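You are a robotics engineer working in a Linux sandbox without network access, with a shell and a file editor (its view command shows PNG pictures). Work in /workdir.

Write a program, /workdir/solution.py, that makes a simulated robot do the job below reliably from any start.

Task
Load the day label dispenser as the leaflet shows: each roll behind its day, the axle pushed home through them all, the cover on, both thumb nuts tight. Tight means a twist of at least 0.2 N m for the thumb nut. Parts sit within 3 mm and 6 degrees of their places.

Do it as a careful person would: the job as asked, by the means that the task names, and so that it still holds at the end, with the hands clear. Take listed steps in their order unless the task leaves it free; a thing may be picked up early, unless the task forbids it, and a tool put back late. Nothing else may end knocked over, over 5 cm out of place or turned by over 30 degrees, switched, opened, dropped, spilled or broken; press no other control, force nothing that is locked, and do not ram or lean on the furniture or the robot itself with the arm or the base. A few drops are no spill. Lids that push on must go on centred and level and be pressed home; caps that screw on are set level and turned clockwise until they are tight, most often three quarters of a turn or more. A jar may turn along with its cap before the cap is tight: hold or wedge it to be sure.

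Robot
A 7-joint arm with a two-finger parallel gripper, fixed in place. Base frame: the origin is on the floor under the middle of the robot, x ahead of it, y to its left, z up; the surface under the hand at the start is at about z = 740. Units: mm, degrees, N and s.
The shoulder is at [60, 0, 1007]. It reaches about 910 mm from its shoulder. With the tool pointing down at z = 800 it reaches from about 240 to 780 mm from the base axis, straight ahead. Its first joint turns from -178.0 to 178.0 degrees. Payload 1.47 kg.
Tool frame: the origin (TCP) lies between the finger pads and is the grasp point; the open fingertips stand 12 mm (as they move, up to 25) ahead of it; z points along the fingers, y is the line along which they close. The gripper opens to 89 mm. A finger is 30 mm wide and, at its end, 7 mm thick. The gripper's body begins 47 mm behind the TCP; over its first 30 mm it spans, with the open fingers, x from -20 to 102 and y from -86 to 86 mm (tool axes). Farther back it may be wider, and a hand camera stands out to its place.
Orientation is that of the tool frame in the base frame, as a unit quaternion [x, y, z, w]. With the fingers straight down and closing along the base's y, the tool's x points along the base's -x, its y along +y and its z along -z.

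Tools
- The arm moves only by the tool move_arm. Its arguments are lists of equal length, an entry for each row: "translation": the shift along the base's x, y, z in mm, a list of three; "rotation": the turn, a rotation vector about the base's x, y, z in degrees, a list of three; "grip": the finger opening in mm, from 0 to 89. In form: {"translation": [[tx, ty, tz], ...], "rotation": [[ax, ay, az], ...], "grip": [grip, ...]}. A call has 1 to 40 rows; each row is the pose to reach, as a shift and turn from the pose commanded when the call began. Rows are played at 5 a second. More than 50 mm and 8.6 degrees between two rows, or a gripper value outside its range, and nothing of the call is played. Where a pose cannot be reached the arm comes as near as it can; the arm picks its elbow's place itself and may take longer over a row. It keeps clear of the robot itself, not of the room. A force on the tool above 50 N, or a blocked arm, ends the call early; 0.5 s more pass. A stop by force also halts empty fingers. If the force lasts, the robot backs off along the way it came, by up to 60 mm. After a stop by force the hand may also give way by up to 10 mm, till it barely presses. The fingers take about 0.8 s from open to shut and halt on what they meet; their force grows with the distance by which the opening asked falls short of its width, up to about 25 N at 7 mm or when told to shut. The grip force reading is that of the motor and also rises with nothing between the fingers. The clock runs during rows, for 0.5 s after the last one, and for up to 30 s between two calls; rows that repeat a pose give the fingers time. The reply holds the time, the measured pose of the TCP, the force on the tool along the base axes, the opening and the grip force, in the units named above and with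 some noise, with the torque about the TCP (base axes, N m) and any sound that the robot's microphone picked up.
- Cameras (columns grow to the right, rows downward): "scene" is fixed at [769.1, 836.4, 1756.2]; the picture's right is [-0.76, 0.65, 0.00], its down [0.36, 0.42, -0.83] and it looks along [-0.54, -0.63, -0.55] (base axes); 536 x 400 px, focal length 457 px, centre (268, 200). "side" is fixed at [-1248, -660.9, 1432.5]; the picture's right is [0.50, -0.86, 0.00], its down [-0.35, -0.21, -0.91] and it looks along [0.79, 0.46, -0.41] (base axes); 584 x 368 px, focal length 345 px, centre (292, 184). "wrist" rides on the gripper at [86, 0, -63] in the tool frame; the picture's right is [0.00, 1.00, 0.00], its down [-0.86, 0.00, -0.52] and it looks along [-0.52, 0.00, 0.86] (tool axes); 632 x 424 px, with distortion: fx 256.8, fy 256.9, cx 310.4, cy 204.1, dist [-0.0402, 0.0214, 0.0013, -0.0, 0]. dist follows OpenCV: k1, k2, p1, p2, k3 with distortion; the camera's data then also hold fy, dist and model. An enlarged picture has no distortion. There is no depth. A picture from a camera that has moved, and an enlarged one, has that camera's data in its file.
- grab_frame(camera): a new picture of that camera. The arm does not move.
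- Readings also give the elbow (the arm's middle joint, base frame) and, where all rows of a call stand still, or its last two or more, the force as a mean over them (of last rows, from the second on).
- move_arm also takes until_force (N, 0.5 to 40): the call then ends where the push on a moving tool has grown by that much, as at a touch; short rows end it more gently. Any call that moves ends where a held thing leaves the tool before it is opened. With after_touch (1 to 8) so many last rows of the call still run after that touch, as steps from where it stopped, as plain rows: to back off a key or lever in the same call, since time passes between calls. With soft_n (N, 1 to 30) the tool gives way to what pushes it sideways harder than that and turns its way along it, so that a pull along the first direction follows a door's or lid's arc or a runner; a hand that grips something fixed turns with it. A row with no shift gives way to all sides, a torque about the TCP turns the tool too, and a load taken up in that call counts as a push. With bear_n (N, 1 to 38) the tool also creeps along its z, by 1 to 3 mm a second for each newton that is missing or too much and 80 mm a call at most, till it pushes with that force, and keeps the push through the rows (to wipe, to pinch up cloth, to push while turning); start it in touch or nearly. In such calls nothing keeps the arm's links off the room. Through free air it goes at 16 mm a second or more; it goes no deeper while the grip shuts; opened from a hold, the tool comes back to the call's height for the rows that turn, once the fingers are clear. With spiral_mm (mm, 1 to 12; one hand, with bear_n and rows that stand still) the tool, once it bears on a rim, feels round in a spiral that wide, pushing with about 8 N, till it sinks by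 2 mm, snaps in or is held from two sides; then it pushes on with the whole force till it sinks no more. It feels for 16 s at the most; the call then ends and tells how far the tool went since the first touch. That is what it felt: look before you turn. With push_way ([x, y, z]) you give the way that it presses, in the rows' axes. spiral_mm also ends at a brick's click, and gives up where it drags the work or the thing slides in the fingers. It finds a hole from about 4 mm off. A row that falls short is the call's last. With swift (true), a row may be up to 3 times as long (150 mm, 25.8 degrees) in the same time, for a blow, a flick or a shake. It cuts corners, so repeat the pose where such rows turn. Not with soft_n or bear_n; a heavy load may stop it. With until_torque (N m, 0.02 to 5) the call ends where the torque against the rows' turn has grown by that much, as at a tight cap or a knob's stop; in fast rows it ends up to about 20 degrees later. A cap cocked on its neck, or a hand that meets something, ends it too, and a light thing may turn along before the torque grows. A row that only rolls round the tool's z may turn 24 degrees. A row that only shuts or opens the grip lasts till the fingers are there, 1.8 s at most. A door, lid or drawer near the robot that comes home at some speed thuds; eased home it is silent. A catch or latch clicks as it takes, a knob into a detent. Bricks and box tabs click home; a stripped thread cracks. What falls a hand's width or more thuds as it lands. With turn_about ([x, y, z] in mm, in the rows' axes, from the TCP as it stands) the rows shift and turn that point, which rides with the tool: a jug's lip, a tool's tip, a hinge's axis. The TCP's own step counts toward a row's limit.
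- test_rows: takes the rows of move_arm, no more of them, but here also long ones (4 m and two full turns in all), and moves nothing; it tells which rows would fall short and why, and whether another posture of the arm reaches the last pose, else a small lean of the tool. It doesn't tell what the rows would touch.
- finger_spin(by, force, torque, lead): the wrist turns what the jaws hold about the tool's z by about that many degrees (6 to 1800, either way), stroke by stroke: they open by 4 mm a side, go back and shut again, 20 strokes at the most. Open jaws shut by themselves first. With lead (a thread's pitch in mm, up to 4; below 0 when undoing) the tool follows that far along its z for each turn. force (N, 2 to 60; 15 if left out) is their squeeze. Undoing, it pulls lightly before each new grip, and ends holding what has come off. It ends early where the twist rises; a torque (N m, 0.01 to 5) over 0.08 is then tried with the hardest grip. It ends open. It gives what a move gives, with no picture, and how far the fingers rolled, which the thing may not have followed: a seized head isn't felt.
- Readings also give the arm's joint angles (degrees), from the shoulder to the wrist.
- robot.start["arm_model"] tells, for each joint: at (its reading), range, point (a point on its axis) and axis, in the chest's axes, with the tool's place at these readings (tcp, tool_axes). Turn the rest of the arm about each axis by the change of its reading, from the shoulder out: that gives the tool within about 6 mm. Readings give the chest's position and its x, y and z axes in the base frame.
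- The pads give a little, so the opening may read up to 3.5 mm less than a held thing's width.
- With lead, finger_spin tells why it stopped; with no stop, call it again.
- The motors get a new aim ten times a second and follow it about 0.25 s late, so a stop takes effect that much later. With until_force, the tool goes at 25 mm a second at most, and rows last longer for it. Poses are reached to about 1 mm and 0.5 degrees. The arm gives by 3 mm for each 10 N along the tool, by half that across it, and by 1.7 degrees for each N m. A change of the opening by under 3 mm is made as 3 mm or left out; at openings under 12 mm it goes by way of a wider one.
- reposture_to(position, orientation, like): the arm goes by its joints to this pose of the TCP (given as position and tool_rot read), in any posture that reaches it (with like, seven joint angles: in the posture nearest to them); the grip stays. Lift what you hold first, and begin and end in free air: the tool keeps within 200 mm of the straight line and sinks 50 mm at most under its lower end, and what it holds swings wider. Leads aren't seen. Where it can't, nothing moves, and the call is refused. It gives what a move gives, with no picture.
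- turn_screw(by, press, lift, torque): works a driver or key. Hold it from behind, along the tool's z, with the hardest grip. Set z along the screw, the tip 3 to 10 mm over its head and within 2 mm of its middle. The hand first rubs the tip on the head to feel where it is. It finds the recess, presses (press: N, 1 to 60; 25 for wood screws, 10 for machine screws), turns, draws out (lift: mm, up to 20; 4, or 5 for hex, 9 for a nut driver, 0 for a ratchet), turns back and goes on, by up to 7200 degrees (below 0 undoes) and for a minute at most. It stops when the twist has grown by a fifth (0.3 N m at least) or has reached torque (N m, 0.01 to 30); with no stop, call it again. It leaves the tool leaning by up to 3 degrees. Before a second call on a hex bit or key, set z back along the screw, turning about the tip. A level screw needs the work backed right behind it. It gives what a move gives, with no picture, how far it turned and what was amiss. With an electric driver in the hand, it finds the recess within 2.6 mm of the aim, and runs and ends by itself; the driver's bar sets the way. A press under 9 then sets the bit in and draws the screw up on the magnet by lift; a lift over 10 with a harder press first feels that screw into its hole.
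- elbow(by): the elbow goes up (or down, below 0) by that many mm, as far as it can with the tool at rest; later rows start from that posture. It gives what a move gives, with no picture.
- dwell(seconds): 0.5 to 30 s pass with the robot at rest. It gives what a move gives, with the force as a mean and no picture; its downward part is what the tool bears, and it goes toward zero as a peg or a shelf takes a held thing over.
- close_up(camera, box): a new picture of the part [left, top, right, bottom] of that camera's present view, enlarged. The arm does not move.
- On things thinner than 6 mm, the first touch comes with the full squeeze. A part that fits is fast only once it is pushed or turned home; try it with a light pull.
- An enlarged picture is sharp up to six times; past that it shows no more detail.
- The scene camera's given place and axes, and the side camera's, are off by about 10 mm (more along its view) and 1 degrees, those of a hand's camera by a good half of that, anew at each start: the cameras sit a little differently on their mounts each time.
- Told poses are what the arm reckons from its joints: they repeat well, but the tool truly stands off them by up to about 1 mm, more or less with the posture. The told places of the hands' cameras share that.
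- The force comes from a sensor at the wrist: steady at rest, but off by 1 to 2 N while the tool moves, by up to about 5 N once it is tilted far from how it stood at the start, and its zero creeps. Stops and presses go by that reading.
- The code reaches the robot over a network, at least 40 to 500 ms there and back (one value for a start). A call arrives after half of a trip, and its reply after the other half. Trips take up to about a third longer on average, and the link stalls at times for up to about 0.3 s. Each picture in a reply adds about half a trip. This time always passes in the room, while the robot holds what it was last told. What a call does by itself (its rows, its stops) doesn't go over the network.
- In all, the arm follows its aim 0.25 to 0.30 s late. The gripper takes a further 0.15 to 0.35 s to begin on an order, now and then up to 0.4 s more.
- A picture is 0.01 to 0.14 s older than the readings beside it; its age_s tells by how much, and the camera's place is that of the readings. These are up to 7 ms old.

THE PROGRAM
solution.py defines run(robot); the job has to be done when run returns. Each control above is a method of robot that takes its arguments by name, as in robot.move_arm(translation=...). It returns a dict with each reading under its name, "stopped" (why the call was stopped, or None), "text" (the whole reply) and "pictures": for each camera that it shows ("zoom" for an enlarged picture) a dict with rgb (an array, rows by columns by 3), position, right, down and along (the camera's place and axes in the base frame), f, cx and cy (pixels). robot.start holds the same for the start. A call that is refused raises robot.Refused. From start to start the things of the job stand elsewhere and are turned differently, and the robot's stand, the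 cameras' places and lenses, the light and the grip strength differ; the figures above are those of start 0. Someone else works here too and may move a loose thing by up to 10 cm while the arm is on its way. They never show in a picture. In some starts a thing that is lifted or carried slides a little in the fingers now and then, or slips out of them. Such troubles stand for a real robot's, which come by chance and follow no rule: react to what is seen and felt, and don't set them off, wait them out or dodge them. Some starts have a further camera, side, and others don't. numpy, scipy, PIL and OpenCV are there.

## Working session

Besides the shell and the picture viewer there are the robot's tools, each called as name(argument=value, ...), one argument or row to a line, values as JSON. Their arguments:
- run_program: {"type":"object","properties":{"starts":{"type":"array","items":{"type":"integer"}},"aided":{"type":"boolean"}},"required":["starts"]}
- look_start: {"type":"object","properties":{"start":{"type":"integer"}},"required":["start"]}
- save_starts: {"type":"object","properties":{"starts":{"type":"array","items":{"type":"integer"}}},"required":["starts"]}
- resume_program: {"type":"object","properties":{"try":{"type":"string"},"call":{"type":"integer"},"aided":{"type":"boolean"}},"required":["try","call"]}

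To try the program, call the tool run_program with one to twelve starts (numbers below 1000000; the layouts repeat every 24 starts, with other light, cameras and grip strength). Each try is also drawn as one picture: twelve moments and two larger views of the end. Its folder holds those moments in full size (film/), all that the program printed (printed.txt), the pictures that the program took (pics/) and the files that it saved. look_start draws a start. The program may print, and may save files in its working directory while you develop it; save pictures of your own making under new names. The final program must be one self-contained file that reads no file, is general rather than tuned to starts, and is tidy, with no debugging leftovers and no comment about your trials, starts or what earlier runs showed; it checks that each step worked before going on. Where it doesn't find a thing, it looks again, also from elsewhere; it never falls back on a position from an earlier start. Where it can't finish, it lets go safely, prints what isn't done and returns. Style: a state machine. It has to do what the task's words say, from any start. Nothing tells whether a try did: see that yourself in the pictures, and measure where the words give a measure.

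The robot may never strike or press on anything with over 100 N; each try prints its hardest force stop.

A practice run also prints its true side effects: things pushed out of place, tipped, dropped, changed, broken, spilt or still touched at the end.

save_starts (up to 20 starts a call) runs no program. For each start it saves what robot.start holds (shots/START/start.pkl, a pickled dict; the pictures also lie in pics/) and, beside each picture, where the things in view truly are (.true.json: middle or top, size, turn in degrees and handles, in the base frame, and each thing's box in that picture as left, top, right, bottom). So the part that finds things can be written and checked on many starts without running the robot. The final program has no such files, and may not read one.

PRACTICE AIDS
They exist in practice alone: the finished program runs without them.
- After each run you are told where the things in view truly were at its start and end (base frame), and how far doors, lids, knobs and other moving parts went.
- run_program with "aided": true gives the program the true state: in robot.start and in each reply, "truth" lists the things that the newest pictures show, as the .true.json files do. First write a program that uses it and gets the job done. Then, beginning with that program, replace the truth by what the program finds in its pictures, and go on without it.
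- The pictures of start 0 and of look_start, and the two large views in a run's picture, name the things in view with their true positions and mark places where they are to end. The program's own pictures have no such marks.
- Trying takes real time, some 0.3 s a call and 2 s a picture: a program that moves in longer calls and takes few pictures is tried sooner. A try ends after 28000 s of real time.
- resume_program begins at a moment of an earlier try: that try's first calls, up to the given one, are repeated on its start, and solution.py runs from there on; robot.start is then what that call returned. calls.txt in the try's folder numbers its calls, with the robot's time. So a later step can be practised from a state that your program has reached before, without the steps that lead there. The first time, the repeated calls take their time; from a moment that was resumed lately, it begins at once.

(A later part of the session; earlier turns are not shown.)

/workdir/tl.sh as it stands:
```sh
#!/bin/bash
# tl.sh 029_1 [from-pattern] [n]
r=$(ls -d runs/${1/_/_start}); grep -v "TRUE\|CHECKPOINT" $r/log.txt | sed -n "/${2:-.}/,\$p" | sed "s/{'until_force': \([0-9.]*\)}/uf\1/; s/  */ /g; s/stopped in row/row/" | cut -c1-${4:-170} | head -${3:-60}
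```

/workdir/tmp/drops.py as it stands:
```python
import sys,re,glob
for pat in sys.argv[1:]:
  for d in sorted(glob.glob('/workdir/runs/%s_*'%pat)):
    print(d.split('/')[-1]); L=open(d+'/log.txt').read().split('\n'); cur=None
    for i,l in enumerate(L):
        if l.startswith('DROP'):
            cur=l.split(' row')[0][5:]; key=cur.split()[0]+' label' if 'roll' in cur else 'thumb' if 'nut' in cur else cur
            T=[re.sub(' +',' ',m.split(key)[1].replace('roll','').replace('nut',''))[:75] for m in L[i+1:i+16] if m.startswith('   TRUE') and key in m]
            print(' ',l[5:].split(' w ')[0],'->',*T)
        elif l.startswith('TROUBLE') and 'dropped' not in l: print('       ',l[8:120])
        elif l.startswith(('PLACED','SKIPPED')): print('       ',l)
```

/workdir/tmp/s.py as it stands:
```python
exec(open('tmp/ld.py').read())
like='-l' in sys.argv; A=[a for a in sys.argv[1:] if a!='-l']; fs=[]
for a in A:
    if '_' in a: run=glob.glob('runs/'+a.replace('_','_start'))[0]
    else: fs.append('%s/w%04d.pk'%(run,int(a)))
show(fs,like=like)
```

run_program(
  starts=[3,7,20,12],
  aided=true,
)

```text
start 3: the program ran to its end; ended at 1009 s after 599 calls; force stops 0; side effects: none; picture: runs/041_start3/film.png
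truly, at the start (base frame, mm): blue label roll middle [161.0, -646.0, 770.0], turned -45.0 degrees; yellow label roll middle [281.0, -647.0, 770.0], turned -45.0 degrees; red label roll middle [121.0, -685.0, 770.0], turned -45.0 degrees; brown label roll middle [240.0, -567.0, 770.0], turned -45.0 degrees; green label roll middle [202.0, -726.0, 770.0], turned -45.0 degrees; orange label roll middle [200.0, -606.0, 770.0], turned -45.0 degrees; black label roll middle [241.0, -687.0, 770.0], turned -45.0 degrees; axle rod middle [225.0, -376.0, 748.0], turned -135.0 degrees; clear cover middle [523.0, -451.0, 755.0], turned -136.0 degrees; thumb nut middle [224.0, -493.0, 748.0], turned -160.0 degrees; thumb nut middle [151.0, -535.0, 748.0], turned -132.0 degrees
truly, at the end (base frame, mm): blue label roll middle [475.0, -379.0, 786.0], turned -45.0 degrees; yellow label roll middle [453.0, -400.0, 786.0], turned -45.0 degrees; red label roll middle [431.0, -422.0, 786.0], turned -45.0 degrees; brown label roll middle [409.0, -444.0, 786.0], turned -45.0 degrees; green label roll middle [389.0, -469.0, 786.0], turned 135.0 degrees; orange label roll middle [365.0, -489.0, 786.0], turned -45.0 degrees; black label roll middle [343.0, -510.0, 786.0], turned -45.0 degrees; axle rod middle [222.0, -590.0, 760.0], turned -132.0 degrees; clear cover middle [462.0, -483.0, 753.0], turned -135.0 degrees; thumb nut middle [206.0, -470.0, 748.0], turned -143.0 degrees; thumb nut middle [133.0, -509.0, 748.0], turned -137.0 degrees; bearing ring middle [629.0, -148.0, 745.0], turned -135.0 degrees; spacer sleeve middle [700.0, -219.0, 752.0], turned -135.0 degrees; spindle nut middle [771.0, -290.0, 749.0], turned -135.0 degrees; day label leaflet middle [560.0, -675.0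, 873.0], turned -135.0 degrees
skipped axle 347
skipped cover 598

start 7: the program ran to its end; ended at 1007 s after 551 calls; force stops 0; side effects: none; picture: runs/041_start7/film.png
truly, at the start (base frame, mm): blue label roll middle [570.0, -243.0, 770.0], turned 0.0 degrees; yellow label roll middle [656.0, -159.0, 770.0], turned 0.0 degrees; red label roll middle [570.0, -299.0, 770.0], turned 0.0 degrees; brown label roll middle [570.0, -131.0, 770.0], turned 0.0 degrees; green label roll middle [656.0, -271.0, 770.0], turned 0.0 degrees; orange label roll middle [570.0, -187.0, 770.0], turned 0.0 degrees; black label roll middle [656.0, -215.0, 770.0], turned 0.0 degrees; axle rod middle [429.0, 25.0, 748.0], turned 128.0 degrees; clear cover middle [707.0, 75.0, 755.0], turned -90.0 degrees; thumb nut middle [388.0, -124.0, 748.0], turned -84.0 degrees; thumb nut middle [499.0, -236.0, 748.0], turned -75.0 degrees
truly, at the end (base frame, mm): blue label roll middle [603.0, 168.0, 786.0], turned 0.0 degrees; yellow label roll middle [603.0, 137.0, 786.0], turned 0.0 degrees; red label roll middle [603.0, 106.0, 786.0], turned 0.0 degrees; brown label roll middle [603.0, 75.0, 786.0], turned 0.0 degrees; green label roll middle [603.0, 43.0, 786.0], turned 0.0 degrees; orange label roll middle [603.0, 13.0, 786.0], turned 0.0 degrees; black label roll middle [603.0, -18.0, 786.0], turned 0.0 degrees; axle rod middle [653.0, -149.0, 753.0], turned -103.0 degrees; clear cover middle [668.0, 81.0, 753.0], turned -90.0 degrees; thumb nut middle [388.0, -124.0, 748.0], turned -84.0 degrees; thumb nut middle [499.0, -236.0, 748.0], turned -75.0 degrees; bearing ring middle [550.0, 440.0, 745.0], turned -90.0 degrees; spacer sleeve middle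 [650.0, 440.0, 752.0], turned -90.0 degrees; day label leaflet middle [881.0, -53.0, 873.0], turned -85.0 degrees
skipped axle 332
skipped cover 550

start 20: the program ran to its end; ended at 1035 s after 519 calls; force stops 0; side effects: none; picture: runs/041_start20/film.png
truly, at the start (base frame, mm): blue label roll middle [457.0, 29.0, 770.0], turned -90.0 degrees; yellow label roll middle [541.0, -57.0, 770.0], turned -90.0 degrees; red label roll middle [401.0, 29.0, 770.0], turned -90.0 degrees; brown label roll middle [569.0, 29.0, 770.0], turned -90.0 degrees; green label roll middle [429.0, -57.0, 770.0], turned -90.0 degrees; orange label roll middle [513.0, 29.0, 770.0], turned -90.0 degrees; black label roll middle [485.0, -57.0, 770.0], turned -90.0 degrees; axle rod middle [805.0, 207.0, 750.0], turned -117.0 degrees; clear cover middle [741.0, -99.0, 755.0], turned 174.0 degrees; thumb nut middle [541.0, 146.0, 748.0], turned -178.0 degrees; thumb nut middle [540.0, 94.0, 748.0], turned 175.0 degrees; day label leaflet middle [671.0, -265.0, 873.0], turned 178.0 degrees
truly, at the end (base frame, mm): blue label roll middle [869.0, -4.0, 786.0], turned -90.0 degrees; yellow label roll middle [837.0, -4.0, 786.0], turned -90.0 degrees; red label roll middle [806.0, -4.0, 786.0], turned -90.0 degrees; brown label roll middle [776.0, -4.0, 786.0], turned -90.0 degrees; green label roll middle [744.0, -4.0, 786.0], turned -90.0 degrees; orange label roll middle [713.0, -4.0, 786.0], turned -90.0 degrees; black label roll middle [683.0, -4.0, 786.0], turned -90.0 degrees; axle rod middle [621.0, 165.0, 748.0], turned -162.0 degrees; clear cover middle [769.0, -77.0, 755.0], turned -178.0 degrees; thumb nut middle [549.0, 161.0, 748.0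], turned 175.0 degrees; thumb nut middle [519.0, 152.0, 748.0], turned 136.0 degrees; day label leaflet middle [669.0, -305.0, 873.0], turned -177.0 degrees
skipped axle 368
skipped cover 517

start 12: the program ran to its end; ended at 745 s after 426 calls; force stops 0; side effects: none; picture: runs/041_start12/film.png
truly, at the start (base frame, mm): blue label roll middle [570.0, -243.0, 770.0], turned 0.0 degrees; yellow label roll middle [656.0, -159.0, 770.0], turned 0.0 degrees; red label roll middle [570.0, -299.0, 770.0], turned 0.0 degrees; brown label roll middle [570.0, -131.0, 770.0], turned 0.0 degrees; green label roll middle [656.0, -271.0, 770.0], turned 0.0 degrees; orange label roll middle [570.0, -187.0, 770.0], turned 0.0 degrees; black label roll middle [656.0, -215.0, 770.0], turned 0.0 degrees; axle rod middle [425.0, -100.0, 748.0], turned -104.0 degrees; clear cover middle [718.0, 42.0, 755.0], turned -92.0 degrees; thumb nut middle [506.0, -152.0, 748.0], turned -98.0 degrees; thumb nut middle [504.0, -216.0, 748.0], turned -87.0 degrees
truly, at the end (base frame, mm): blue label roll middle [603.0, 168.0, 786.0], turned 0.0 degrees; yellow label roll middle [603.0, 136.0, 786.0], turned 0.0 degrees; red label roll middle [603.0, 105.0, 786.0], turned 0.0 degrees; brown label roll middle [603.0, 75.0, 786.0], turned 0.0 degrees; green label roll middle [603.0, 43.0, 786.0], turned 0.0 degrees; orange label roll middle [603.0, 13.0, 786.0], turned 0.0 degrees; black label roll middle [603.0, -18.0, 786.0], turned 0.0 degrees; axle rod middle [604.0, 62.0, 785.0], turned -90.0 degrees; clear cover middle [677.0, 55.0, 755.0], turned -91.0 degrees; thumb nut middle [506.0, -152.0, 748.0], turned -98.0 degrees; thumb nut middle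 [504.0, -216.0, 748.0], turned -87.0 degrees; day label leaflet middle [897.0, 63.0, 873.0], turned -86.0 degrees; bearing ring middle [550.0, 440.0, 745.0], turned -90.0 degrees; spacer sleeve middle [650.0, 440.0, 752.0], turned -90.0 degrees
skipped cover 425
```

```bash
cd /workdir && python3 tmp/drops.py 041; grep -h "Traceback\|Error\|END" runs/041_start*/log.txt | cut -c1-200
```

```text
041_start12
        PLACED blue roll 0
        PLACED yellow roll 0
        PLACED red roll 0
        PLACED brown roll 0
        PLACED green roll 0
        PLACED orange roll 0
        PLACED black roll 0
  axle row 5 of 9 [-307.   66.  140.] ->  rod [-232.1 74.1 7.9] yaw 178.0 tilt 6 [733.0, 764.0] pitch 1.5 
  axle row 1 of 11 [-131.  170.  140.] ->  rod [-60.1 168.1 7.9] yaw -179.0 tilt 8 [732.0, 764.0] pitch 1.6 
  axle row 2 of 11 [-152.  143.  140.] ->  rod [-72.1 140.1 7.9] yaw -177.0 tilt 59 [730.0, 767.0] pitch 1.5 
        PLACED axle 0
  cover row 5 of 7 [ 45.   0. 140.] ->  [ -5.1 -133.9 14.9] yaw -159.0 tilt 180 [752.0, 758.0] 
  cover row 4 of 7 [ 44. -29. 140.] ->  [-19.1 -72.9 14.9] yaw 179.0 tilt 180 [752.0, 758.0] 
        take cover the cover cannot be reached where it lies
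        take cover the cover cannot be reached where it lies
        take cover the cover cannot be reached where it lies
        take cover the cover cannot be reached where it lies
        SKIPPED cover
041_start20
        PLACED blue roll 0
        PLACED yellow roll 0
        PLACED red roll 0
        PLACED brown roll 0
        PLACED green roll 0
        PLACED orange roll 0
        PLACED black roll 0
  axle row 7 of 15 [-167.   56.  140.] ->  rod [-93.7 112.5 10.1] yaw -141.1 tilt 35 [730.0, 771.0] pitch 2.2 
        take axle the fingers met something beside the axle
        take axle the fingers met something beside the axle
  axle row 3 of 12 [-190.   51.  140.] ->  rod [-153.7 168.5 8.1] yaw -162.1 tilt 34 [730.0, 767.0] pitch 1.4 
        take axle the fingers met something beside the axle
        take axle the fingers met something beside the axle
        take axle the axle is no longer where it was
        take axle the fingers met something beside the axle
        SKIPPED axle
  cover row 1 of 6 [  6. -98. 140.] ->  [-30. -97.6 15.1] yaw 170.9 tilt 0 [752.0, 758.0] 
  cover row 3 of 6 [ 31. -35. 140.] ->  [ -6. -73.6 15.1] yaw -178.1 tilt 180 [752.0, 758.0] 
        take cover the cover cannot be reached where it lies
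        take cover the cover cannot be reached where it lies
        take cover the cover cannot be reached where it lies
        take cover the cover cannot be reached where it lies
        SKIPPED cover
041_start3
        PLACED blue roll 0
        PLACED yellow roll 0
        PLACED red roll 0
        PLACED brown roll 0
        PLACED green roll 0
        PLACED orange roll 0
        PLACED black roll 0
  axle row 6 of 10 [-281.   48.  140.] ->  rod [-186.1 111.9 7.7] yaw 163.9 tilt 9 [732.0, 764.0] pitch 1.5 
  axle row 3 of 8 [-310.   83.  140.] ->  rod [-201.7 99.2 7.7] yaw 169.9 tilt 51 [729.0, 767.0] pitch 1.6 
  axle row 4 of 7 [-322.   28.  140.] ->  rod [-235.8 31.3 19.7] yaw -177.1 tilt 56 [740.0, 781.0] pitch 2.3 
        survey axle the axle was not found
        take axle the axle cannot be reached where it lies
        take axle the axle cannot be reached where it lies
        take axle the axle cannot be reached where it lies
        SKIPPED axle
  cover row 3 of 6 [-22. -29. 140.] ->  [ 30.6 -80.2 14.7] yaw 178.9 tilt 180 [752.0, 758.0] 
  cover row 4 of 6 [-42.   0. 140.] ->  [ 9.3 -101.4 14.7] yaw -166.1 tilt 0 [752.0, 758.0] 
  cover row 3 of 6 [-42. -38. 140.] ->  [ 9.4 -63.2 12.7] yaw 179.9 tilt 158 [740.0, 767.0] 
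        take cover the cover cannot be reached where it lies
        take cover the cover cannot be reached where it lies
        take cover the cover cannot be reached where it lies
        take cover the cover cannot be reached where it lies
        SKIPPED cover
041_start7
        PLACED blue roll 0
        PLACED yellow roll 0
        PLACED red roll 0
        PLACED brown roll 0
        PLACED green roll 0
        PLACED orange roll 0
        PLACED black roll 0
  axle row 23 of 27 [-298.    6.  140.] ->  rod [-225.7 -47.2 12.6] yaw 166.7 tilt 171 [732.0, 774.0] pitch 3.7 
        take axle the axle is no longer where it was
        take axle the axle cannot be reached where it lies
        survey axle the axle was not found
        take axle the axle cannot be reached where it lies
        SKIPPED axle
  cover row 1 of 6 [  44. -103.  140.] ->  [ -2. -107.2 14.6] yaw -175.3 tilt 0 [752.0, 758.0] 
  cover row 3 of 6 [ 45. -34. 140.] ->  [ 4.2 -63.3 12.6] yaw 179.7 tilt 22 [740.0, 767.0] 
        take cover the cover cannot be reached where it lies
        take cover the cover cannot be reached where it lies
        take cover the cover cannot be reached where it lies
        take cover the cover cannot be reached where it lies
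        SKIPPED cover
END choose calls 425 t 742.0 ['MON nut', 'SUN nut']
END choose calls 518 t 1033.8 ['MON nut', 'SUN nut']
END choose calls 598 t 1006.3 ['MON nut', 'SUN nut']
END choose calls 550 t 1004.1 ['MON nut', 'SUN nut']
```

```bash
cd /workdir && for f in runs/0[2-4]*/log.txt; do awk -v f=$f '/^STATE/{st=$2" "$3" "$4} /^   \[/{ if ($0 ~ /left the tool/) {print f, st; print "   prev:", prev2; print "   prev:", prev; print "   this:", $0} prev2=prev; prev=$0}' $f; done | sed "s/{'until_force': \([0-9.]*\)}/uf\1/; s/  */ /g; s/F=.*w=/w=/; s/stopped in row/row/; s/runs.//; s/.log.txt//" | cut -c1-120 | head -120
```

```text
035_start14 take blue roll
 prev: [58 t=109.6] 14 uf5.0 p=[-334.9 32. 45.4] w=63.7 gf=0.1 
 prev: [59 t=112.3] 4 p=[-334.7 32.4 45.9] w=51.5 gf=27.5 
 this: [60 t=114.0] 6 uf15.0 p=[-335.8 32.2 76. ] w=23.8 gf=1.9 row 4: the held thing left the tool 
035_start19 fit_nut SUN nut
 prev: [408 t=864.8] 4 p=[-232. 163.5 28.1] w=26.9 gf=27.9 
 prev: [409 t=867.8] 6 uf15.0 p=[-231.8 162.9 88. ] w=26.9 gf=28.0 
 this: [410 t=870.0] 11 p=[-139.8 41.8 139.6] w=0.0 gf=23.2 row 7: the held thing left the tool {'heard': 'thud'} 
036_start53 fit_roll yellow roll
 prev: [60 t=127.1] 4 p=[-236.1 -51.5 38.5] w=51.6 gf=28.1 
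 prev: [61 t=130.2] 6 uf15.0 p=[-236.6 -51.1 98.2] w=51.6 gf=28.3 
 this: [62 t=132.6] 14 p=[-65.5 -41.3 140.3] w=0.0 gf=12.5 row 7: the held thing left the tool 
036_start59 take MON nut
 prev: [214 t=482.9] 14 uf5.0 p=[-321.9 138.6 27.7] w=39.2 gf=0.0 
 prev: [215 t=485.0] 4 p=[-321.9 138.5 27.9] w=26.5 gf=28.3 
 this: [216 t=488.4] 6 uf15.0 p=[-321.8 138.3 87.9] w=0.0 gf=22.0 row 6: the held thing left the tool 
040_start14 take orange roll
 prev: [524 t=821.1] 14 uf5.0 p=[-269.1 32.3 38.3] w=64.0 gf=0.0 
 prev: [525 t=823.1] 4 p=[-269.6 32.7 38. ] w=52.1 gf=27.8 
 this: [526 t=825.6] 6 uf15.0 p=[-269.7 32.1 86.6] w=39.9 gf=0.8 row 5: the held thing left the tool 
040_start14 take cover t=1322
 prev: [807 t=1330.8] 14 uf5.0 p=[ -31.6 -137.2 36.3] w=63.7 gf=0.1 
 prev: [808 t=1332.8] 4 p=[ -31.6 -137.1 36.2] w=56.1 gf=27.9 
 this: [809 t=1335.9] 6 uf15.0 p=[ -31.8 -137.3 96.5] w=43.2 gf=1.3 row 6: the held thing left the tool 
040_start2 fit_axle axle t=970
 prev: [529 t=966.5] 4 p=[-159.6 182.9 30.2] w=10.1 gf=27.0 
 prev: [530 t=969.5] 6 uf15.0 p=[-159.1 182.1 90.3] w=10.1 gf=26.8 
 this: [531 t=970.9] 16 p=[-194. 137.7 140.3] w=0.0 gf=21.6 row 5: the held thing left the tool 
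040_start2 fit_nut MON nut
 prev: [658 t=1196.3] 4 p=[-233.6 232.6 29.7] w=25.9 gf=26.6 
 prev: [659 t=1199.3] 6 uf15.0 p=[-233.8 232.3 89.1] w=25.9 gf=26.9 
 this: [660 t=1201.7] 17 p=[-67.9 66.8 139.6] w=0.0 gf=21.8 row 9: the held thing left the tool {'heard': 'thud'} 
```

```bash
cd /workdir && ./tl.sh 041_20 "DROP axle" 75 170
```

```text
DROP axle row 7 of 15 [-167. 56. 140.] w 0.0
TROUBLE fit_axle axle dropped
Setback: dropped.
STATE recover axle t=401
 [159 t=403.1] 3 p=[-223. 33.2 139.5] F=[-0. -0.3 -0.2] M=[0.06 0.02 0.01] w=0.0 gf=22.0 
 [160 t=406.5] 8 uf10.0 p=[-222.8 33.1 199.8] F=[ 0.6 -0.7 -0.1] M=[0.11 0.1 0. ] w=0.0 gf=22.1 
 SWIVEL 161 1 [14.2, 4.6, -10.6, 116.8, -0.3, 56.7, -17.4]
 [161 t=407.8] elbow {'by': 300.0} p=[-222.8 33.1 199.5] F=[ 0.5 -0.7 -0.1] M=[0.1 0.1 0. ] w=0.0 gf=22.0 {'out of reach, approached as far as the arm can': 'row 1'} SHOR
STATE choose axle t=408
STATE inspect axle t=408
STATE choose axle t=408
STATE survey axle t=409
 MEASURE w0166 axle q 1.64 [-94.8 113.8 8.2] moved [-1.6 0.5 -0. ] [0. 0. 0.1] h 39.6 z -1.3 err [-1. 1.3 -1.9] true yaw -141.1 tilt 35
 MEASURE w0167 cover q 0.99 [-33.4 -95.3 14.9] moved [-0.8 -1. -0.1] [ 0.1 -0.6 0. ] h -6.0 z 0.6 err [ 0.6 0.3 -0.2] true yaw 173.9 tilt 0
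 MEASURE w0168 MON nut q 1.00 [-233.8 150.5 8. ] moved [0.1 0.9 0. ] [-0. -0. 0.] h 132.5 z 90.0 err [-0.1 0.8 -0.1] true yaw -178.1 tilt 0
 MEASURE w0169 SUN nut q 1.00 [-234.8 98.3 8. ] moved [-0.2 0.4 0. ] [-0. -0. 0.] h 167.7 z 90.0 err [-0. 0.6 -0.1] true yaw 174.9 tilt 0
STATE choose axle t=414
 [170 t=420.5] 1 p=[-203.7 40.7 311.8] F=[ 1. -0.1 0.2] M=[0.01 0.18 0.02] w=88.8 gf=0.0 
STATE take axle t=420
 [171 t=424.7] 10 p=[-164.4 67. 104.9] F=[ 0.9 -0.4 -0.2] M=[0.08 0.11 0.02] w=39.6 gf=0.1 
 MEASURE w0172 axle q 1.52 [-95.7 114.1 11.2] moved [-1. 0.3 3. ] [0. 0. 0.1] h 39.6 z -1.3 err [-2. 1.6 1.1] true yaw -141.1 tilt 35
 [173 t=427.5] 4 p=[-154.6 74. 86.4] F=[ 0.4 -0.4 -0. ] M=[0.05 0.1 0. ] w=23.6 gf=0.1 
 [174 t=431.5] 14 uf5.0 p=[-151.8 69.5 36.9] F=[-0.5 0.2 1.1] M=[ 0.01 0.01 -0.01] w=23.2 gf=0.0 row 14: TOUCH 
 [175 t=433.4] 6 uf5.0 p=[-151.6 69.5 36.7] F=[ 0.1 -0.2 -0.1] M=[0.04 0.05 0.01] w=23.6 gf=0.1 row 5: TOUCH 
TROUBLE take axle the fingers met something beside the axle
Setback: the fingers met something beside the axle.
STATE recover axle t=433
 [177 t=435.8] 3 p=[-152.8 69.7 37. ] F=[ 0.1 -0.6 0.2] M=[0.1 0.05 0.01] w=23.6 gf=0.0 
 [178 t=439.2] 8 uf10.0 p=[-152.7 69.6 96.2] F=[-0.1 -0.1 -0.1] M=[ 0.03 -0. 0.01] w=23.6 gf=0.1 
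 SWIVEL 179 4 [16.1, 26.0, -8.7, 105.6, -1.8, 47.0, -30.3]
 [179 t=440.5] elbow {'by': 300.0} p=[-152.6 69.6 96.3] F=[-0.1 -0.1 0. ] M=[0.02 0.01 0.01] w=23.6 gf=0.0 {'out of reach, approached as far as the arm can': 'row 1'} SHO
STATE choose axle t=440
STATE inspect axle t=440
STATE choose axle t=440
STATE survey axle t=442
 MEASURE w0184 axle q 1.52 [-95.8 113.5 8.2] moved [-0.8 0.9 0. ] [0. 0. 0.5] h 39.5 z -1.3 err [-2. 1. -1.9] true yaw -141.1 tilt 35
 MEASURE w0185 cover q 0.99 [-33.8 -94.9 15.1] moved [-0.3 -1.6 0.1] [ 0.2 -0.4 0. ] h -6.0 z 0.4 err [0.2 0.7 0. ] true yaw 173.9 tilt 0
 MEASURE w0186 MON nut q 1.00 [-234.1 151.2 8. ] moved [-0.8 0.5 0. ] [ 0. -0. 0.] h -122.8 z 90.0 err [-0.5 1.5 -0.1] true yaw -178.1 tilt 0
 MEASURE w0187 SUN nut q 1.00 [-235. 98.9 8. ] moved [-0.7 -0.1 0. ] [-0. -0. 0.] h 155.1 z 90.0 err [-0.2 1.2 -0.1] true yaw 174.9 tilt 0
STATE choose axle t=446
 [188 t=452.8] 1 p=[-135.1 80.7 311.2] F=[ 0.7 0.3 -0.1] M=[-0.03 0.1 0.01] w=88.8 gf=0.1 
STATE take axle t=453
 [189 t=456.6] 9 p=[-166.3 66.6 105.2] F=[ 1. -0.6 -0.4] M=[0.11 0.1 0.03] w=40.0 gf=0.0 
 MEASURE w0190 axle q 1.56 [-95.6 114.1 11.1] moved [0.1 0.6 2.8] [0. 0. 0.1] h 39.6 z -1.3 err [-1.9 1.6 0.9] true yaw -141.1 tilt 35
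 [191 t=459.2] 4 p=[-162.5 66.7 87.8] F=[ 1. -0.1 0.2] M=[0.02 0.17 0.02] w=24.0 gf=0.0 
 [192 t=463.2] 14 uf5.0 p=[-154.9 67. 37.5] F=[-0.4 0.3 1. ] M=[-0.05 0.06 -0.03] w=24.0 gf=0.1 row 14: TOUCH 
 [193 t=465.2] 5 uf5.0 p=[-155. 67.1 37.4] F=[-0.8 0.4 1.1] M=[-0.04 0.03 -0.03] w=24.0 gf=0.1 row 5: TOUCH 
TROUBLE take axle the fingers met something beside the axle
Setback: the fingers met something beside the axle.
STATE recover axle t=465
 [195 t=467.6] 3 p=[-155. 67.1 37.4] F=[ 0.7 -0. 0.2] M=[0. 0.14 0. ] w=24.0 gf=0.0 
 [196 t=471.0] 8 uf10.0 p=[-154.8 67.1 97.3] F=[ 0.6 -0.3 0.1] M=[0.06 0.12 0. ] w=24.0 gf=0.0 
 SWIVEL 197 3 [14.0, 21.7, -7.8, 114.1, 4.3, 35.8, -36.4]
 [197 t=472.3] elbow {'by': 300.0} p=[-155.1 67.1 97.1] F=[ 0.5 -0.3 0.1] M=[0.06 0.1 0. ] w=24.0 gf=0.0 {'out of reach, approached as far as the arm can': 'row 1'} SHORT
STATE choose axle t=472
STATE inspect axle t=472
STATE choose axle t=472
STATE survey axle t=474
 MEASURE w0201 axle q 1.50 [-95.6 113.5 8.2] moved [-1.2 1.1 0. ] [0. 0. 0.5] h 39.5 z -1.3 err [-1.9 1. -1.9] true yaw -141.1 tilt 35
 MEASURE w0202 cover q 0.99 [-33.6 -94.9 15.1] moved [-0.3 -1.4 0.1] [ 0.2 -0.4 -0. ] h -6.0 z 0.3 err [ 0.4 0.7 -0.1] true yaw 173.9 tilt 0
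 MEASURE w0203 MON nut q 1.00 [-233.9 151.1 8. ] moved [-0.7 0.1 0. ] [ 0. -0. 0.] h -125.6 z 90.0 err [-0.3 1.4 -0.1] true yaw -178.1 tilt 0
 MEASURE w0204 SUN nut q 1.00 [-234.8 98.8 8. ] moved [-0.7 0.1 0. ] [-0. -0. 0.] h 125.4 z 90.0 err [-0. 1.1 -0.1] true yaw 174.9 tilt 0
STATE choose axle t=476
 [205 t=483.0] 1 p=[-135.5 80.4 310.6] F=[ 1. 0.2 -0.6] M=[0. 0.14 0.03] w=88.4 gf=0.1 
STATE take axle t=483
 [206 t=486.6] 9 p=[-132.4 82.8 104.3] F=[ 0.5 -0.3 -0.8] M=[0.01 0.05 0. ] w=40.0 gf=0.2 
 [207 t=488.1] 2 p=[-132.4 82.8 104.4] F=[ 0.2 -0.5 -0.4] M=[ 0.08 0.06 -0.01] w=40.0 gf=0.0 
 MEASURE w0208 axle q 1.29 [-96.1 113.3 10.8] moved [-0.5 -0.3 2.6] [-0. -0. -0.] h 39.5 z -1.3 err [-2.4 0.8 0.6] true yaw -141.1 tilt 35
 [209 t=490.7] 4 p=[-146.2 80.6 86.7] F=[ 0.2 -0.3 0.1] M=[ 0.06 0.06 -0.01] w=24.0 gf=0.1 
 [210 t=494.5] 14 uf5.0 p=[-149.9 71.6 32.9] F=[0.8 0.6 0.5] M=[-0.01 0.07 0.06] w=24.0 gf=0.1 
 [211 t=497.0] 4 p=[-150. 71.5 33.2] F=[ 0. -0.1 0.5] M=[-0.07 0.17 -0.02] w=10.0 gf=28.1 
 [212 t=500.4] 6 uf15.0 p=[-150. 71. 92.7] F=[ 0.2 -0.3 -1.7] M=[ 0. 0.1 -0.01] w=10.0 gf=27.9 
STATE fit_axle axle t=500
 [213 t=502.6] 6 p=[-231. 33.2 140. ] F=[ 0.3 -0.4 -0.6] M=[ 0.07 0.1 -0.01] w=15.2 gf=0.0 
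 [214 t=506.6] dwell {'seconds': 3} p=[-231.1 33.3 139.7] F=[ 0.3 -0.5 -0.6] M=[ 0.08 0.08 -0.01] w=15.2 gf=0.0 
```

```bash
cd /workdir && ./tl.sh 041_20 "DROP axle row 3" 90 170 | grep -v "STATE\|Setback\|SWIVEL"; python3 tmp/s.py 041_20 172 208 $(grep -A40 "DROP axle row 3" runs/041_start20/log.txt | grep -o "MEASURE w0[0-9]* axle" | head -1| grep -o "[0-9]*")  041_3 $(grep -A60 "DROP axle row 4" runs/041_start3/log.txt | grep -o "MEASURE w0[0-9]* axle" | head -1| grep -o "[0-9]*") 041_7 $(grep -A60 "DROP axle" runs/041_start7/log.txt | grep -o "MEASURE w0[0-9]* axle" | head -2| grep -o "[0-9]*")
```

```text
DROP axle row 3 of 12 [-190. 51. 140.] w 0.0
TROUBLE fit_axle axle dropped
 [217 t=511.6] 3 p=[-231.1 33.3 139.7] F=[ 0.4 -0.5 -0.6] M=[ 0.08 0.09 -0.01] w=0.0 gf=21.0 
 [218 t=515.1] 8 uf10.0 p=[-231.2 33.3 199.4] F=[-0.2 -0.2 -0.3] M=[0.03 0.01 0. ] w=0.0 gf=20.6 
 [219 t=516.5] elbow {'by': 300.0} p=[-231.1 33.2 199.4] F=[-0. -0.2 -0.2] M=[ 0.03 0.03 -0.01] w=0.0 gf=20.9 {'out of reach, approached as far as the arm can': 'row 1'} 
 MEASURE w0224 axle q 0.00 [-248.9 7.9 8.2] moved [-0. -0.1 0. ] [-0. 0. 0.] h 178.5 z -1.3 err [ -95.2 -160.6 0.1] true yaw -162.1 tilt 34
 MEASURE w0225 axle q 0.10 [-13.5 0. 46. ] moved [-1. 0. -0.] [ 0. -0. 0.] h 0.0 z 0.0 err [ 140.2 -168.5 37.9] true yaw -162.1 tilt 34
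 MEASURE w0226 axle q 0.00 [-27.5 0. 46. ] moved [0. 0. 0.] [0. 0. 0.] h 0.0 z 0.0 err [ 126.2 -168.5 37.9] true yaw -162.1 tilt 34
 MEASURE w0227 axle q 0.17 [-47. -0.1 46. ] moved [-4.5 -0.1 0. ] [ 0. -0. 0.] h 0.0 z 0.0 err [ 106.6 -168.6 37.9] true yaw -162.1 tilt 34
 MEASURE w0228 axle q 0.29 [-66.6 -0.8 46. ] moved [-9.1 -0.8 0. ] [ 0. 0. -0.] h -0.0 z -0.0 err [ 87.1 -169.3 37.9] true yaw -162.1 tilt 34
 MEASURE w0229 axle q 0.45 [-67. 6.1 46. ] moved [ 5.5 6.1 -0. ] [ 0. -0. 0.1] h 0.1 z 0.0 err [ 86.7 -162.4 37.8] true yaw -162.1 tilt 34
 MEASURE w0230 axle q 0.29 [-86.7 6.1 46. ] moved [ 0.8 6.1 -0. ] [ 0. -0. 0.] h 0.0 z 0.0 err [ 66.9 -162.4 37.8] true yaw -162.1 tilt 34
 MEASURE w0231 axle q 0.25 [-103.1 6.1 46. ] moved [-0.6 6.1 -0. ] [-0. 0. 0.] h 0.0 z -0.0 err [ 50.5 -162.4 37.9] true yaw -162.1 tilt 34
 MEASURE w0232 axle q 0.22 [-117.6 11.8 46. ] moved [-0.1 11.8 -0. ] [-0. 0. 0.5] h 0.5 z -0.0 err [ 36. -156.7 37.8] true yaw -162.1 tilt 34
 MEASURE w0233 cover q 0.99 [-33.5 -95.2 14.9] moved [ 0.2 -1.2 -0.1] [ 0.1 -0.6 0. ] h -6.0 z 0.6 err [ 0.5 0.4 -0.3] true yaw 173.9 tilt 0
 MEASURE w0234 MON nut q 0.59 [-188. -226.4 8. ] moved [-2.4 -2.5 0. ] [ 0. 0. -0.] h -12.8 z 90.0 err [ 66.6 -382.1 -0.1] true yaw 135.9 tilt 0
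 MEASURE w0235 MON nut q 0.52 [-188.7 -222.7 13.5] moved [-2.9 -3.5 0. ] [ 0. 0. -0.9] h -80.9 z -0.0 err [ 65.9 -378.3 5.4] true yaw 135.9 tilt 0
 MEASURE w0236 SUN nut q 0.55 [-188.1 -226.4 8. ] moved [-2.5 -2.6 0. ] [ 0. 0. -0.] h -16.4 z 90.0 err [ 66.5 -382.1 -0.1] true yaw 135.9 tilt 0
 MEASURE w0237 SUN nut q 0.50 [-188.8 -222.6 13.5] moved [-2.9 -3.4 0. ] [ 0. 0. -0.9] h -80.9 z -0.0 err [ 65.9 -378.3 5.4] true yaw 135.9 tilt 0
 MEASURE w0240 axle q 0.72 [-293.4 -209.5 8.2] moved [-1.2 2.7 -0. ] [ 0. -0. -1.1] h 174.4 z -1.3 err [-139.7 -378.1 0.1] true yaw -162.1 tilt 34
 MEASURE w0241 MON nut q 0.56 [-172.4 -225.1 8. ] moved [-1.3 -2.3 0. ] [ 0. -0. 0.] h -167.4 z 90.0 err [ 82.3 -380.8 -0.1] true yaw 135.9 tilt 0
 MEASURE w0242 MON nut q 0.57 [-172.6 -222.3 13.5] moved [ 0.9 -3.5 0. ] [ 0. 0. -0.1] h -50.1 z -0.0 err [ 82. -378. 5.4] true yaw 135.9 tilt 0
 MEASURE w0243 MON nut q 0.46 [-283.4 -220.7 13.5] moved [ 1.2 3.4 -0. ] [ 0. 0. -0.8] h -0.8 z -0.0 err [ -28.7 -376.4 5.3] true yaw 135.9 tilt 0
 MEASURE w0244 SUN nut q 0.57 [-172.4 -225.1 8. ] moved [-1.3 -2.4 0. ] [ 0. -0. 0.] h -172.3 z 90.0 err [ 82.3 -380.8 -0.1] true yaw 135.9 tilt 0
 MEASURE w0245 SUN nut q 0.60 [-172.7 -222.3 13.5] moved [ 0.8 -3.5 0. ] [0. 0. 0.1] h -49.9 z -0.0 err [ 82. -378. 5.4] true yaw 135.9 tilt 0
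 MEASURE w0246 SUN nut q 0.47 [-283.4 -220.7 13.5] moved [ 1.2 3.4 -0. ] [ 0. 0. -0.8] h -0.8 z -0.0 err [ -28.7 -376.4 5.3] true yaw 135.9 tilt 0
 MEASURE w0249 axle q 0.00 [ 7.7 12.7 8.2] moved [0. 0. 0.] [0. 0. 0.] h 180.0 z -1.3 err [ 161.4 -155.8 0.1] true yaw -162.1 tilt 34
 MEASURE w0250 axle q 0.98 [-154.5 170.3 8.2] moved [ 2.5 1.7 -0. ] [0. 0. 0.3] h 18.3 z -1.3 err [-0.9 1.7 0. ] true yaw -162.1 tilt 34
 MEASURE w0251 MON nut q 0.00 [129.5 12. 8. ] moved [0. 0. 0.] [0. 0. 0.] h 0.0 z 90.0 err [ 358.2 -151.6 -0.1] true yaw 174.9 tilt 0
 MEASURE w0252 MON nut q 0.00 [127.6 12.6 13.5] moved [0. 0. 0.] [0. 0. 0.] h 40.0 z 0.0 err [ 356.2 -151. 5.4] true yaw 174.9 tilt 0
 MEASURE w0253 MON nut q 0.00 [-494.5 149.7 8. ] moved [-0.3 -0.3 0. ] [ 0. -0. 0.] h -144.1 z 90.0 err [-239.8 -5.9 -0.1] true yaw 135.9 tilt 0
 MEASURE w0254 SUN nut q 0.00 [129.5 12. 8. ] moved [0. 0. 0.] [0. 0. 0.] h 0.0 z 90.0 err [ 358.2 -151.6 -0.1] true yaw 174.9 tilt 0
 MEASURE w0255 SUN nut q 0.00 [127.6 12.6 13.5] moved [0. 0. 0.] [0. 0. 0.] h 40.0 z 0.0 err [ 356.2 -151. 5.4] true yaw 174.9 tilt 0
 MEASURE w0256 SUN nut q 0.00 [-494.6 149.9 8. ] moved [-0.5 -0.2 0. ] [ 0. -0. 0.] h -163.5 z 90.0 err [-240. -5.8 -0.1] true yaw 135.9 tilt 0
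 [259 t=560.0] 1 p=[-20.7 -78. 310.7] F=[ 1.2 0.5 -0.3] M=[-0.06 0.16 -0.01] w=88.8 gf=0.1 
 [260 t=564.7] 14 p=[-208. 152.6 104.5] F=[ 0.6 0. -0.7] M=[ 0.01 0.11 -0.01] w=40.0 gf=0.0 
 MEASURE w0261 axle q 1.22 [-154.9 170.3 7.8] moved [-0.4 -0. -0.3] [-0. -0. -0.2] h 18.1 z -1.3 err [-1.3 1.7 -0.3] true yaw -162.1 tilt 34
 [262 t=567.4] 4 p=[-211.5 151.7 84.3] F=[ 0.3 -0.1 -0.6] M=[ 0.02 0.08 -0.01] w=24.0 gf=0.0 
 [263 t=571.2] 14 uf5.0 p=[-217.4 150.3 42.3] F=[ 0.7 -0.4 -0.2] M=[ 0.05 0.12 -0.01] w=24.0 gf=0.0 row 14: TOUCH 
 [264 t=573.3] 13 uf5.0 p=[-217.4 150.4 42.1] F=[0. 0.1 0. ] M=[0.02 0.03 0. ] w=24.0 gf=0.5 row 6: TOUCH 
TROUBLE take axle the fingers met something beside the axle
 [266 t=575.6] 3 p=[-217.2 150.4 42.2] F=[ 0.2 -0.2 -0.2] M=[ 0.03 0.08 -0.01] w=24.0 gf=0.0 
 [267 t=579.0] 8 uf10.0 p=[-217.7 150.2 102.3] F=[ 0.4 -0.3 -0.6] M=[ 0.05 0.1 -0.01] w=24.0 gf=0.1 
 [268 t=580.3] elbow {'by': 300.0} p=[-217.8 150.2 101.8] F=[ 0.3 -0.4 -0.5] M=[ 0.04 0.09 -0.01] w=24.0 gf=0.1 {'out of reach, approached as far as the arm can': 'row 1'
 MEASURE w0272 axle q 1.22 [-154.2 169.7 8.2] moved [ 0.7 0.7 -0. ] [0. 0. 0.6] h 18.1 z -1.3 err [-0.5 1.1 0.1] true yaw -162.1 tilt 34
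 MEASURE w0273 cover q 1.00 [-33.2 -95.5 15.1] moved [-0.4 -1.5 0.1] [ 0.2 -0.4 0. ] h -6.0 z 0.4 err [ 0.8 0.1 -0.1] true yaw 173.9 tilt 0
 MEASURE w0274 MON nut q 0.10 [-341. -220.6 13.5] moved [-0.1 -1.4 0. ] [ 0. 0. -0.5] h -30.5 z -0.0 err [ -85.3 -376.3 5.4] true yaw 135.9 tilt 0
 MEASURE w0275 SUN nut q 0.13 [-340.9 -220.5 13.5] moved [-0. -1.3 0. ] [ 0. 0. -0.5] h -30.5 z -0.0 err [ -85.3 -376.1 5.4] true yaw 135.9 tilt 0
 MEASURE w0281 MON nut q 0.00 [131.5 10.4 13.5] moved [0. 0. 0.] [0. 0. 0.] h 40.0 z 0.0 err [ 361.1 -153.3 5.4] true yaw 174.9 tilt 0
 MEASURE w0282 MON nut q 0.02 [-495.6 152.6 8. ] moved [-1. -0.5 0. ] [ 0. -0. 0.] h -157.4 z 90.0 err [-239.9 -3. -0.1] true yaw 135.9 tilt 0
 MEASURE w0283 MON nut q 0.00 [133.4 9.8 8. ] moved [0. 0. 0.] [0. 0. 0.] h 0.0 z 90.0 err [ 363.1 -153.9 -0.1] true yaw 174.9 tilt 0
 MEASURE w0284 SUN nut q 0.00 [131.5 10.4 13.5] moved [0. 0. 0.] [0. 0. 0.] h 40.0 z 0.0 err [ 361.1 -153.3 5.4] true yaw 174.9 tilt 0
 MEASURE w0285 SUN nut q 0.02 [-495.6 152.6 8. ] moved [-1. -0.5 0. ] [ 0. -0. 0.] h -158.2 z 90.0 err [-239.9 -3. -0.1] true yaw 135.9 tilt 0
 MEASURE w0286 SUN nut q 0.00 [133.4 9.8 8. ] moved [0. 0. 0.] [0. 0. 0.] h 0.0 z 90.0 err [ 363.1 -153.9 -0.1] true yaw 174.9 tilt 0
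 MEASURE w0289 MON nut q 0.51 [-318.5 -208.4 8. ] moved [-3.5 1. 0. ] [-0. -0. 0.] h 116.1 z 90.0 err [ -62.8 -364.1 -0.1] true yaw 135.9 tilt 0
 MEASURE w0290 SUN nut q 0.51 [-318.5 -208.4 8. ] moved [-3.5 1. 0. ] [-0. -0. 0.] h 118.4 z 90.0 err [ -62.9 -364.1 -0.1] true yaw 135.9 tilt 0
 [291 t=611.3] 1 p=[-20.9 -78.4 312.1] F=[ 1. 0.5 -0.3] M=[-0.09 0.18 -0.01] w=88.8 gf=0.1 
 [292 t=615.9] 14 p=[-247.2 139.3 105.6] F=[ 1.4 0.5 -0.6] M=[-0.08 0.19 0. ] w=40.0 gf=0.1 
 MEASURE w0293 axle q 1.22 [-155. 170.3 7.6] moved [-0.8 0.6 -0.6] [0. 0. 0.1] h 18.3 z -1.3 err [-1.3 1.7 -0.5] true yaw -162.1 tilt 34
 [294 t=618.6] 4 p=[-243.4 141.8 85.6] F=[ 1.3 0.4 -0.1] M=[-0.05 0.22 0. ] w=24.0 gf=0.0 
 [295 t=622.3] 14 uf5.0 p=[-230.6 145.7 43.7] F=[1.9 0.6 1.6] M=[-0.06 0.23 0. ] w=24.0 gf=0.0 row 14: TOUCH 
 [296 t=624.7] 13 uf5.0 p=[-229. 146.3 43. ] F=[1.3 0.4 0.6] M=[-0.05 0.14 -0.02] w=24.0 gf=0.1 row 7: TOUCH 
TROUBLE take axle the fingers met something beside the axle
 [298 t=627.1] 3 p=[-228.8 146.3 42.9] F=[ 1. 0.4 -0. ] M=[-0.06 0.16 0. ] w=24.0 gf=0.0 
 [299 t=630.5] 8 uf10.0 p=[-229.2 146. 103.1] F=[ 1.2 0.4 -0.7] M=[-0.07 0.18 -0.01] w=24.0 gf=0.1 
 [300 t=631.8] elbow {'by': 300.0} p=[-229.2 146.1 102.8] F=[ 1.3 0.6 -0.7] M=[-0.09 0.19 -0.01] w=24.0 gf=0.0 {'out of reach, approached as far as the arm can': 'row 1'}
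```

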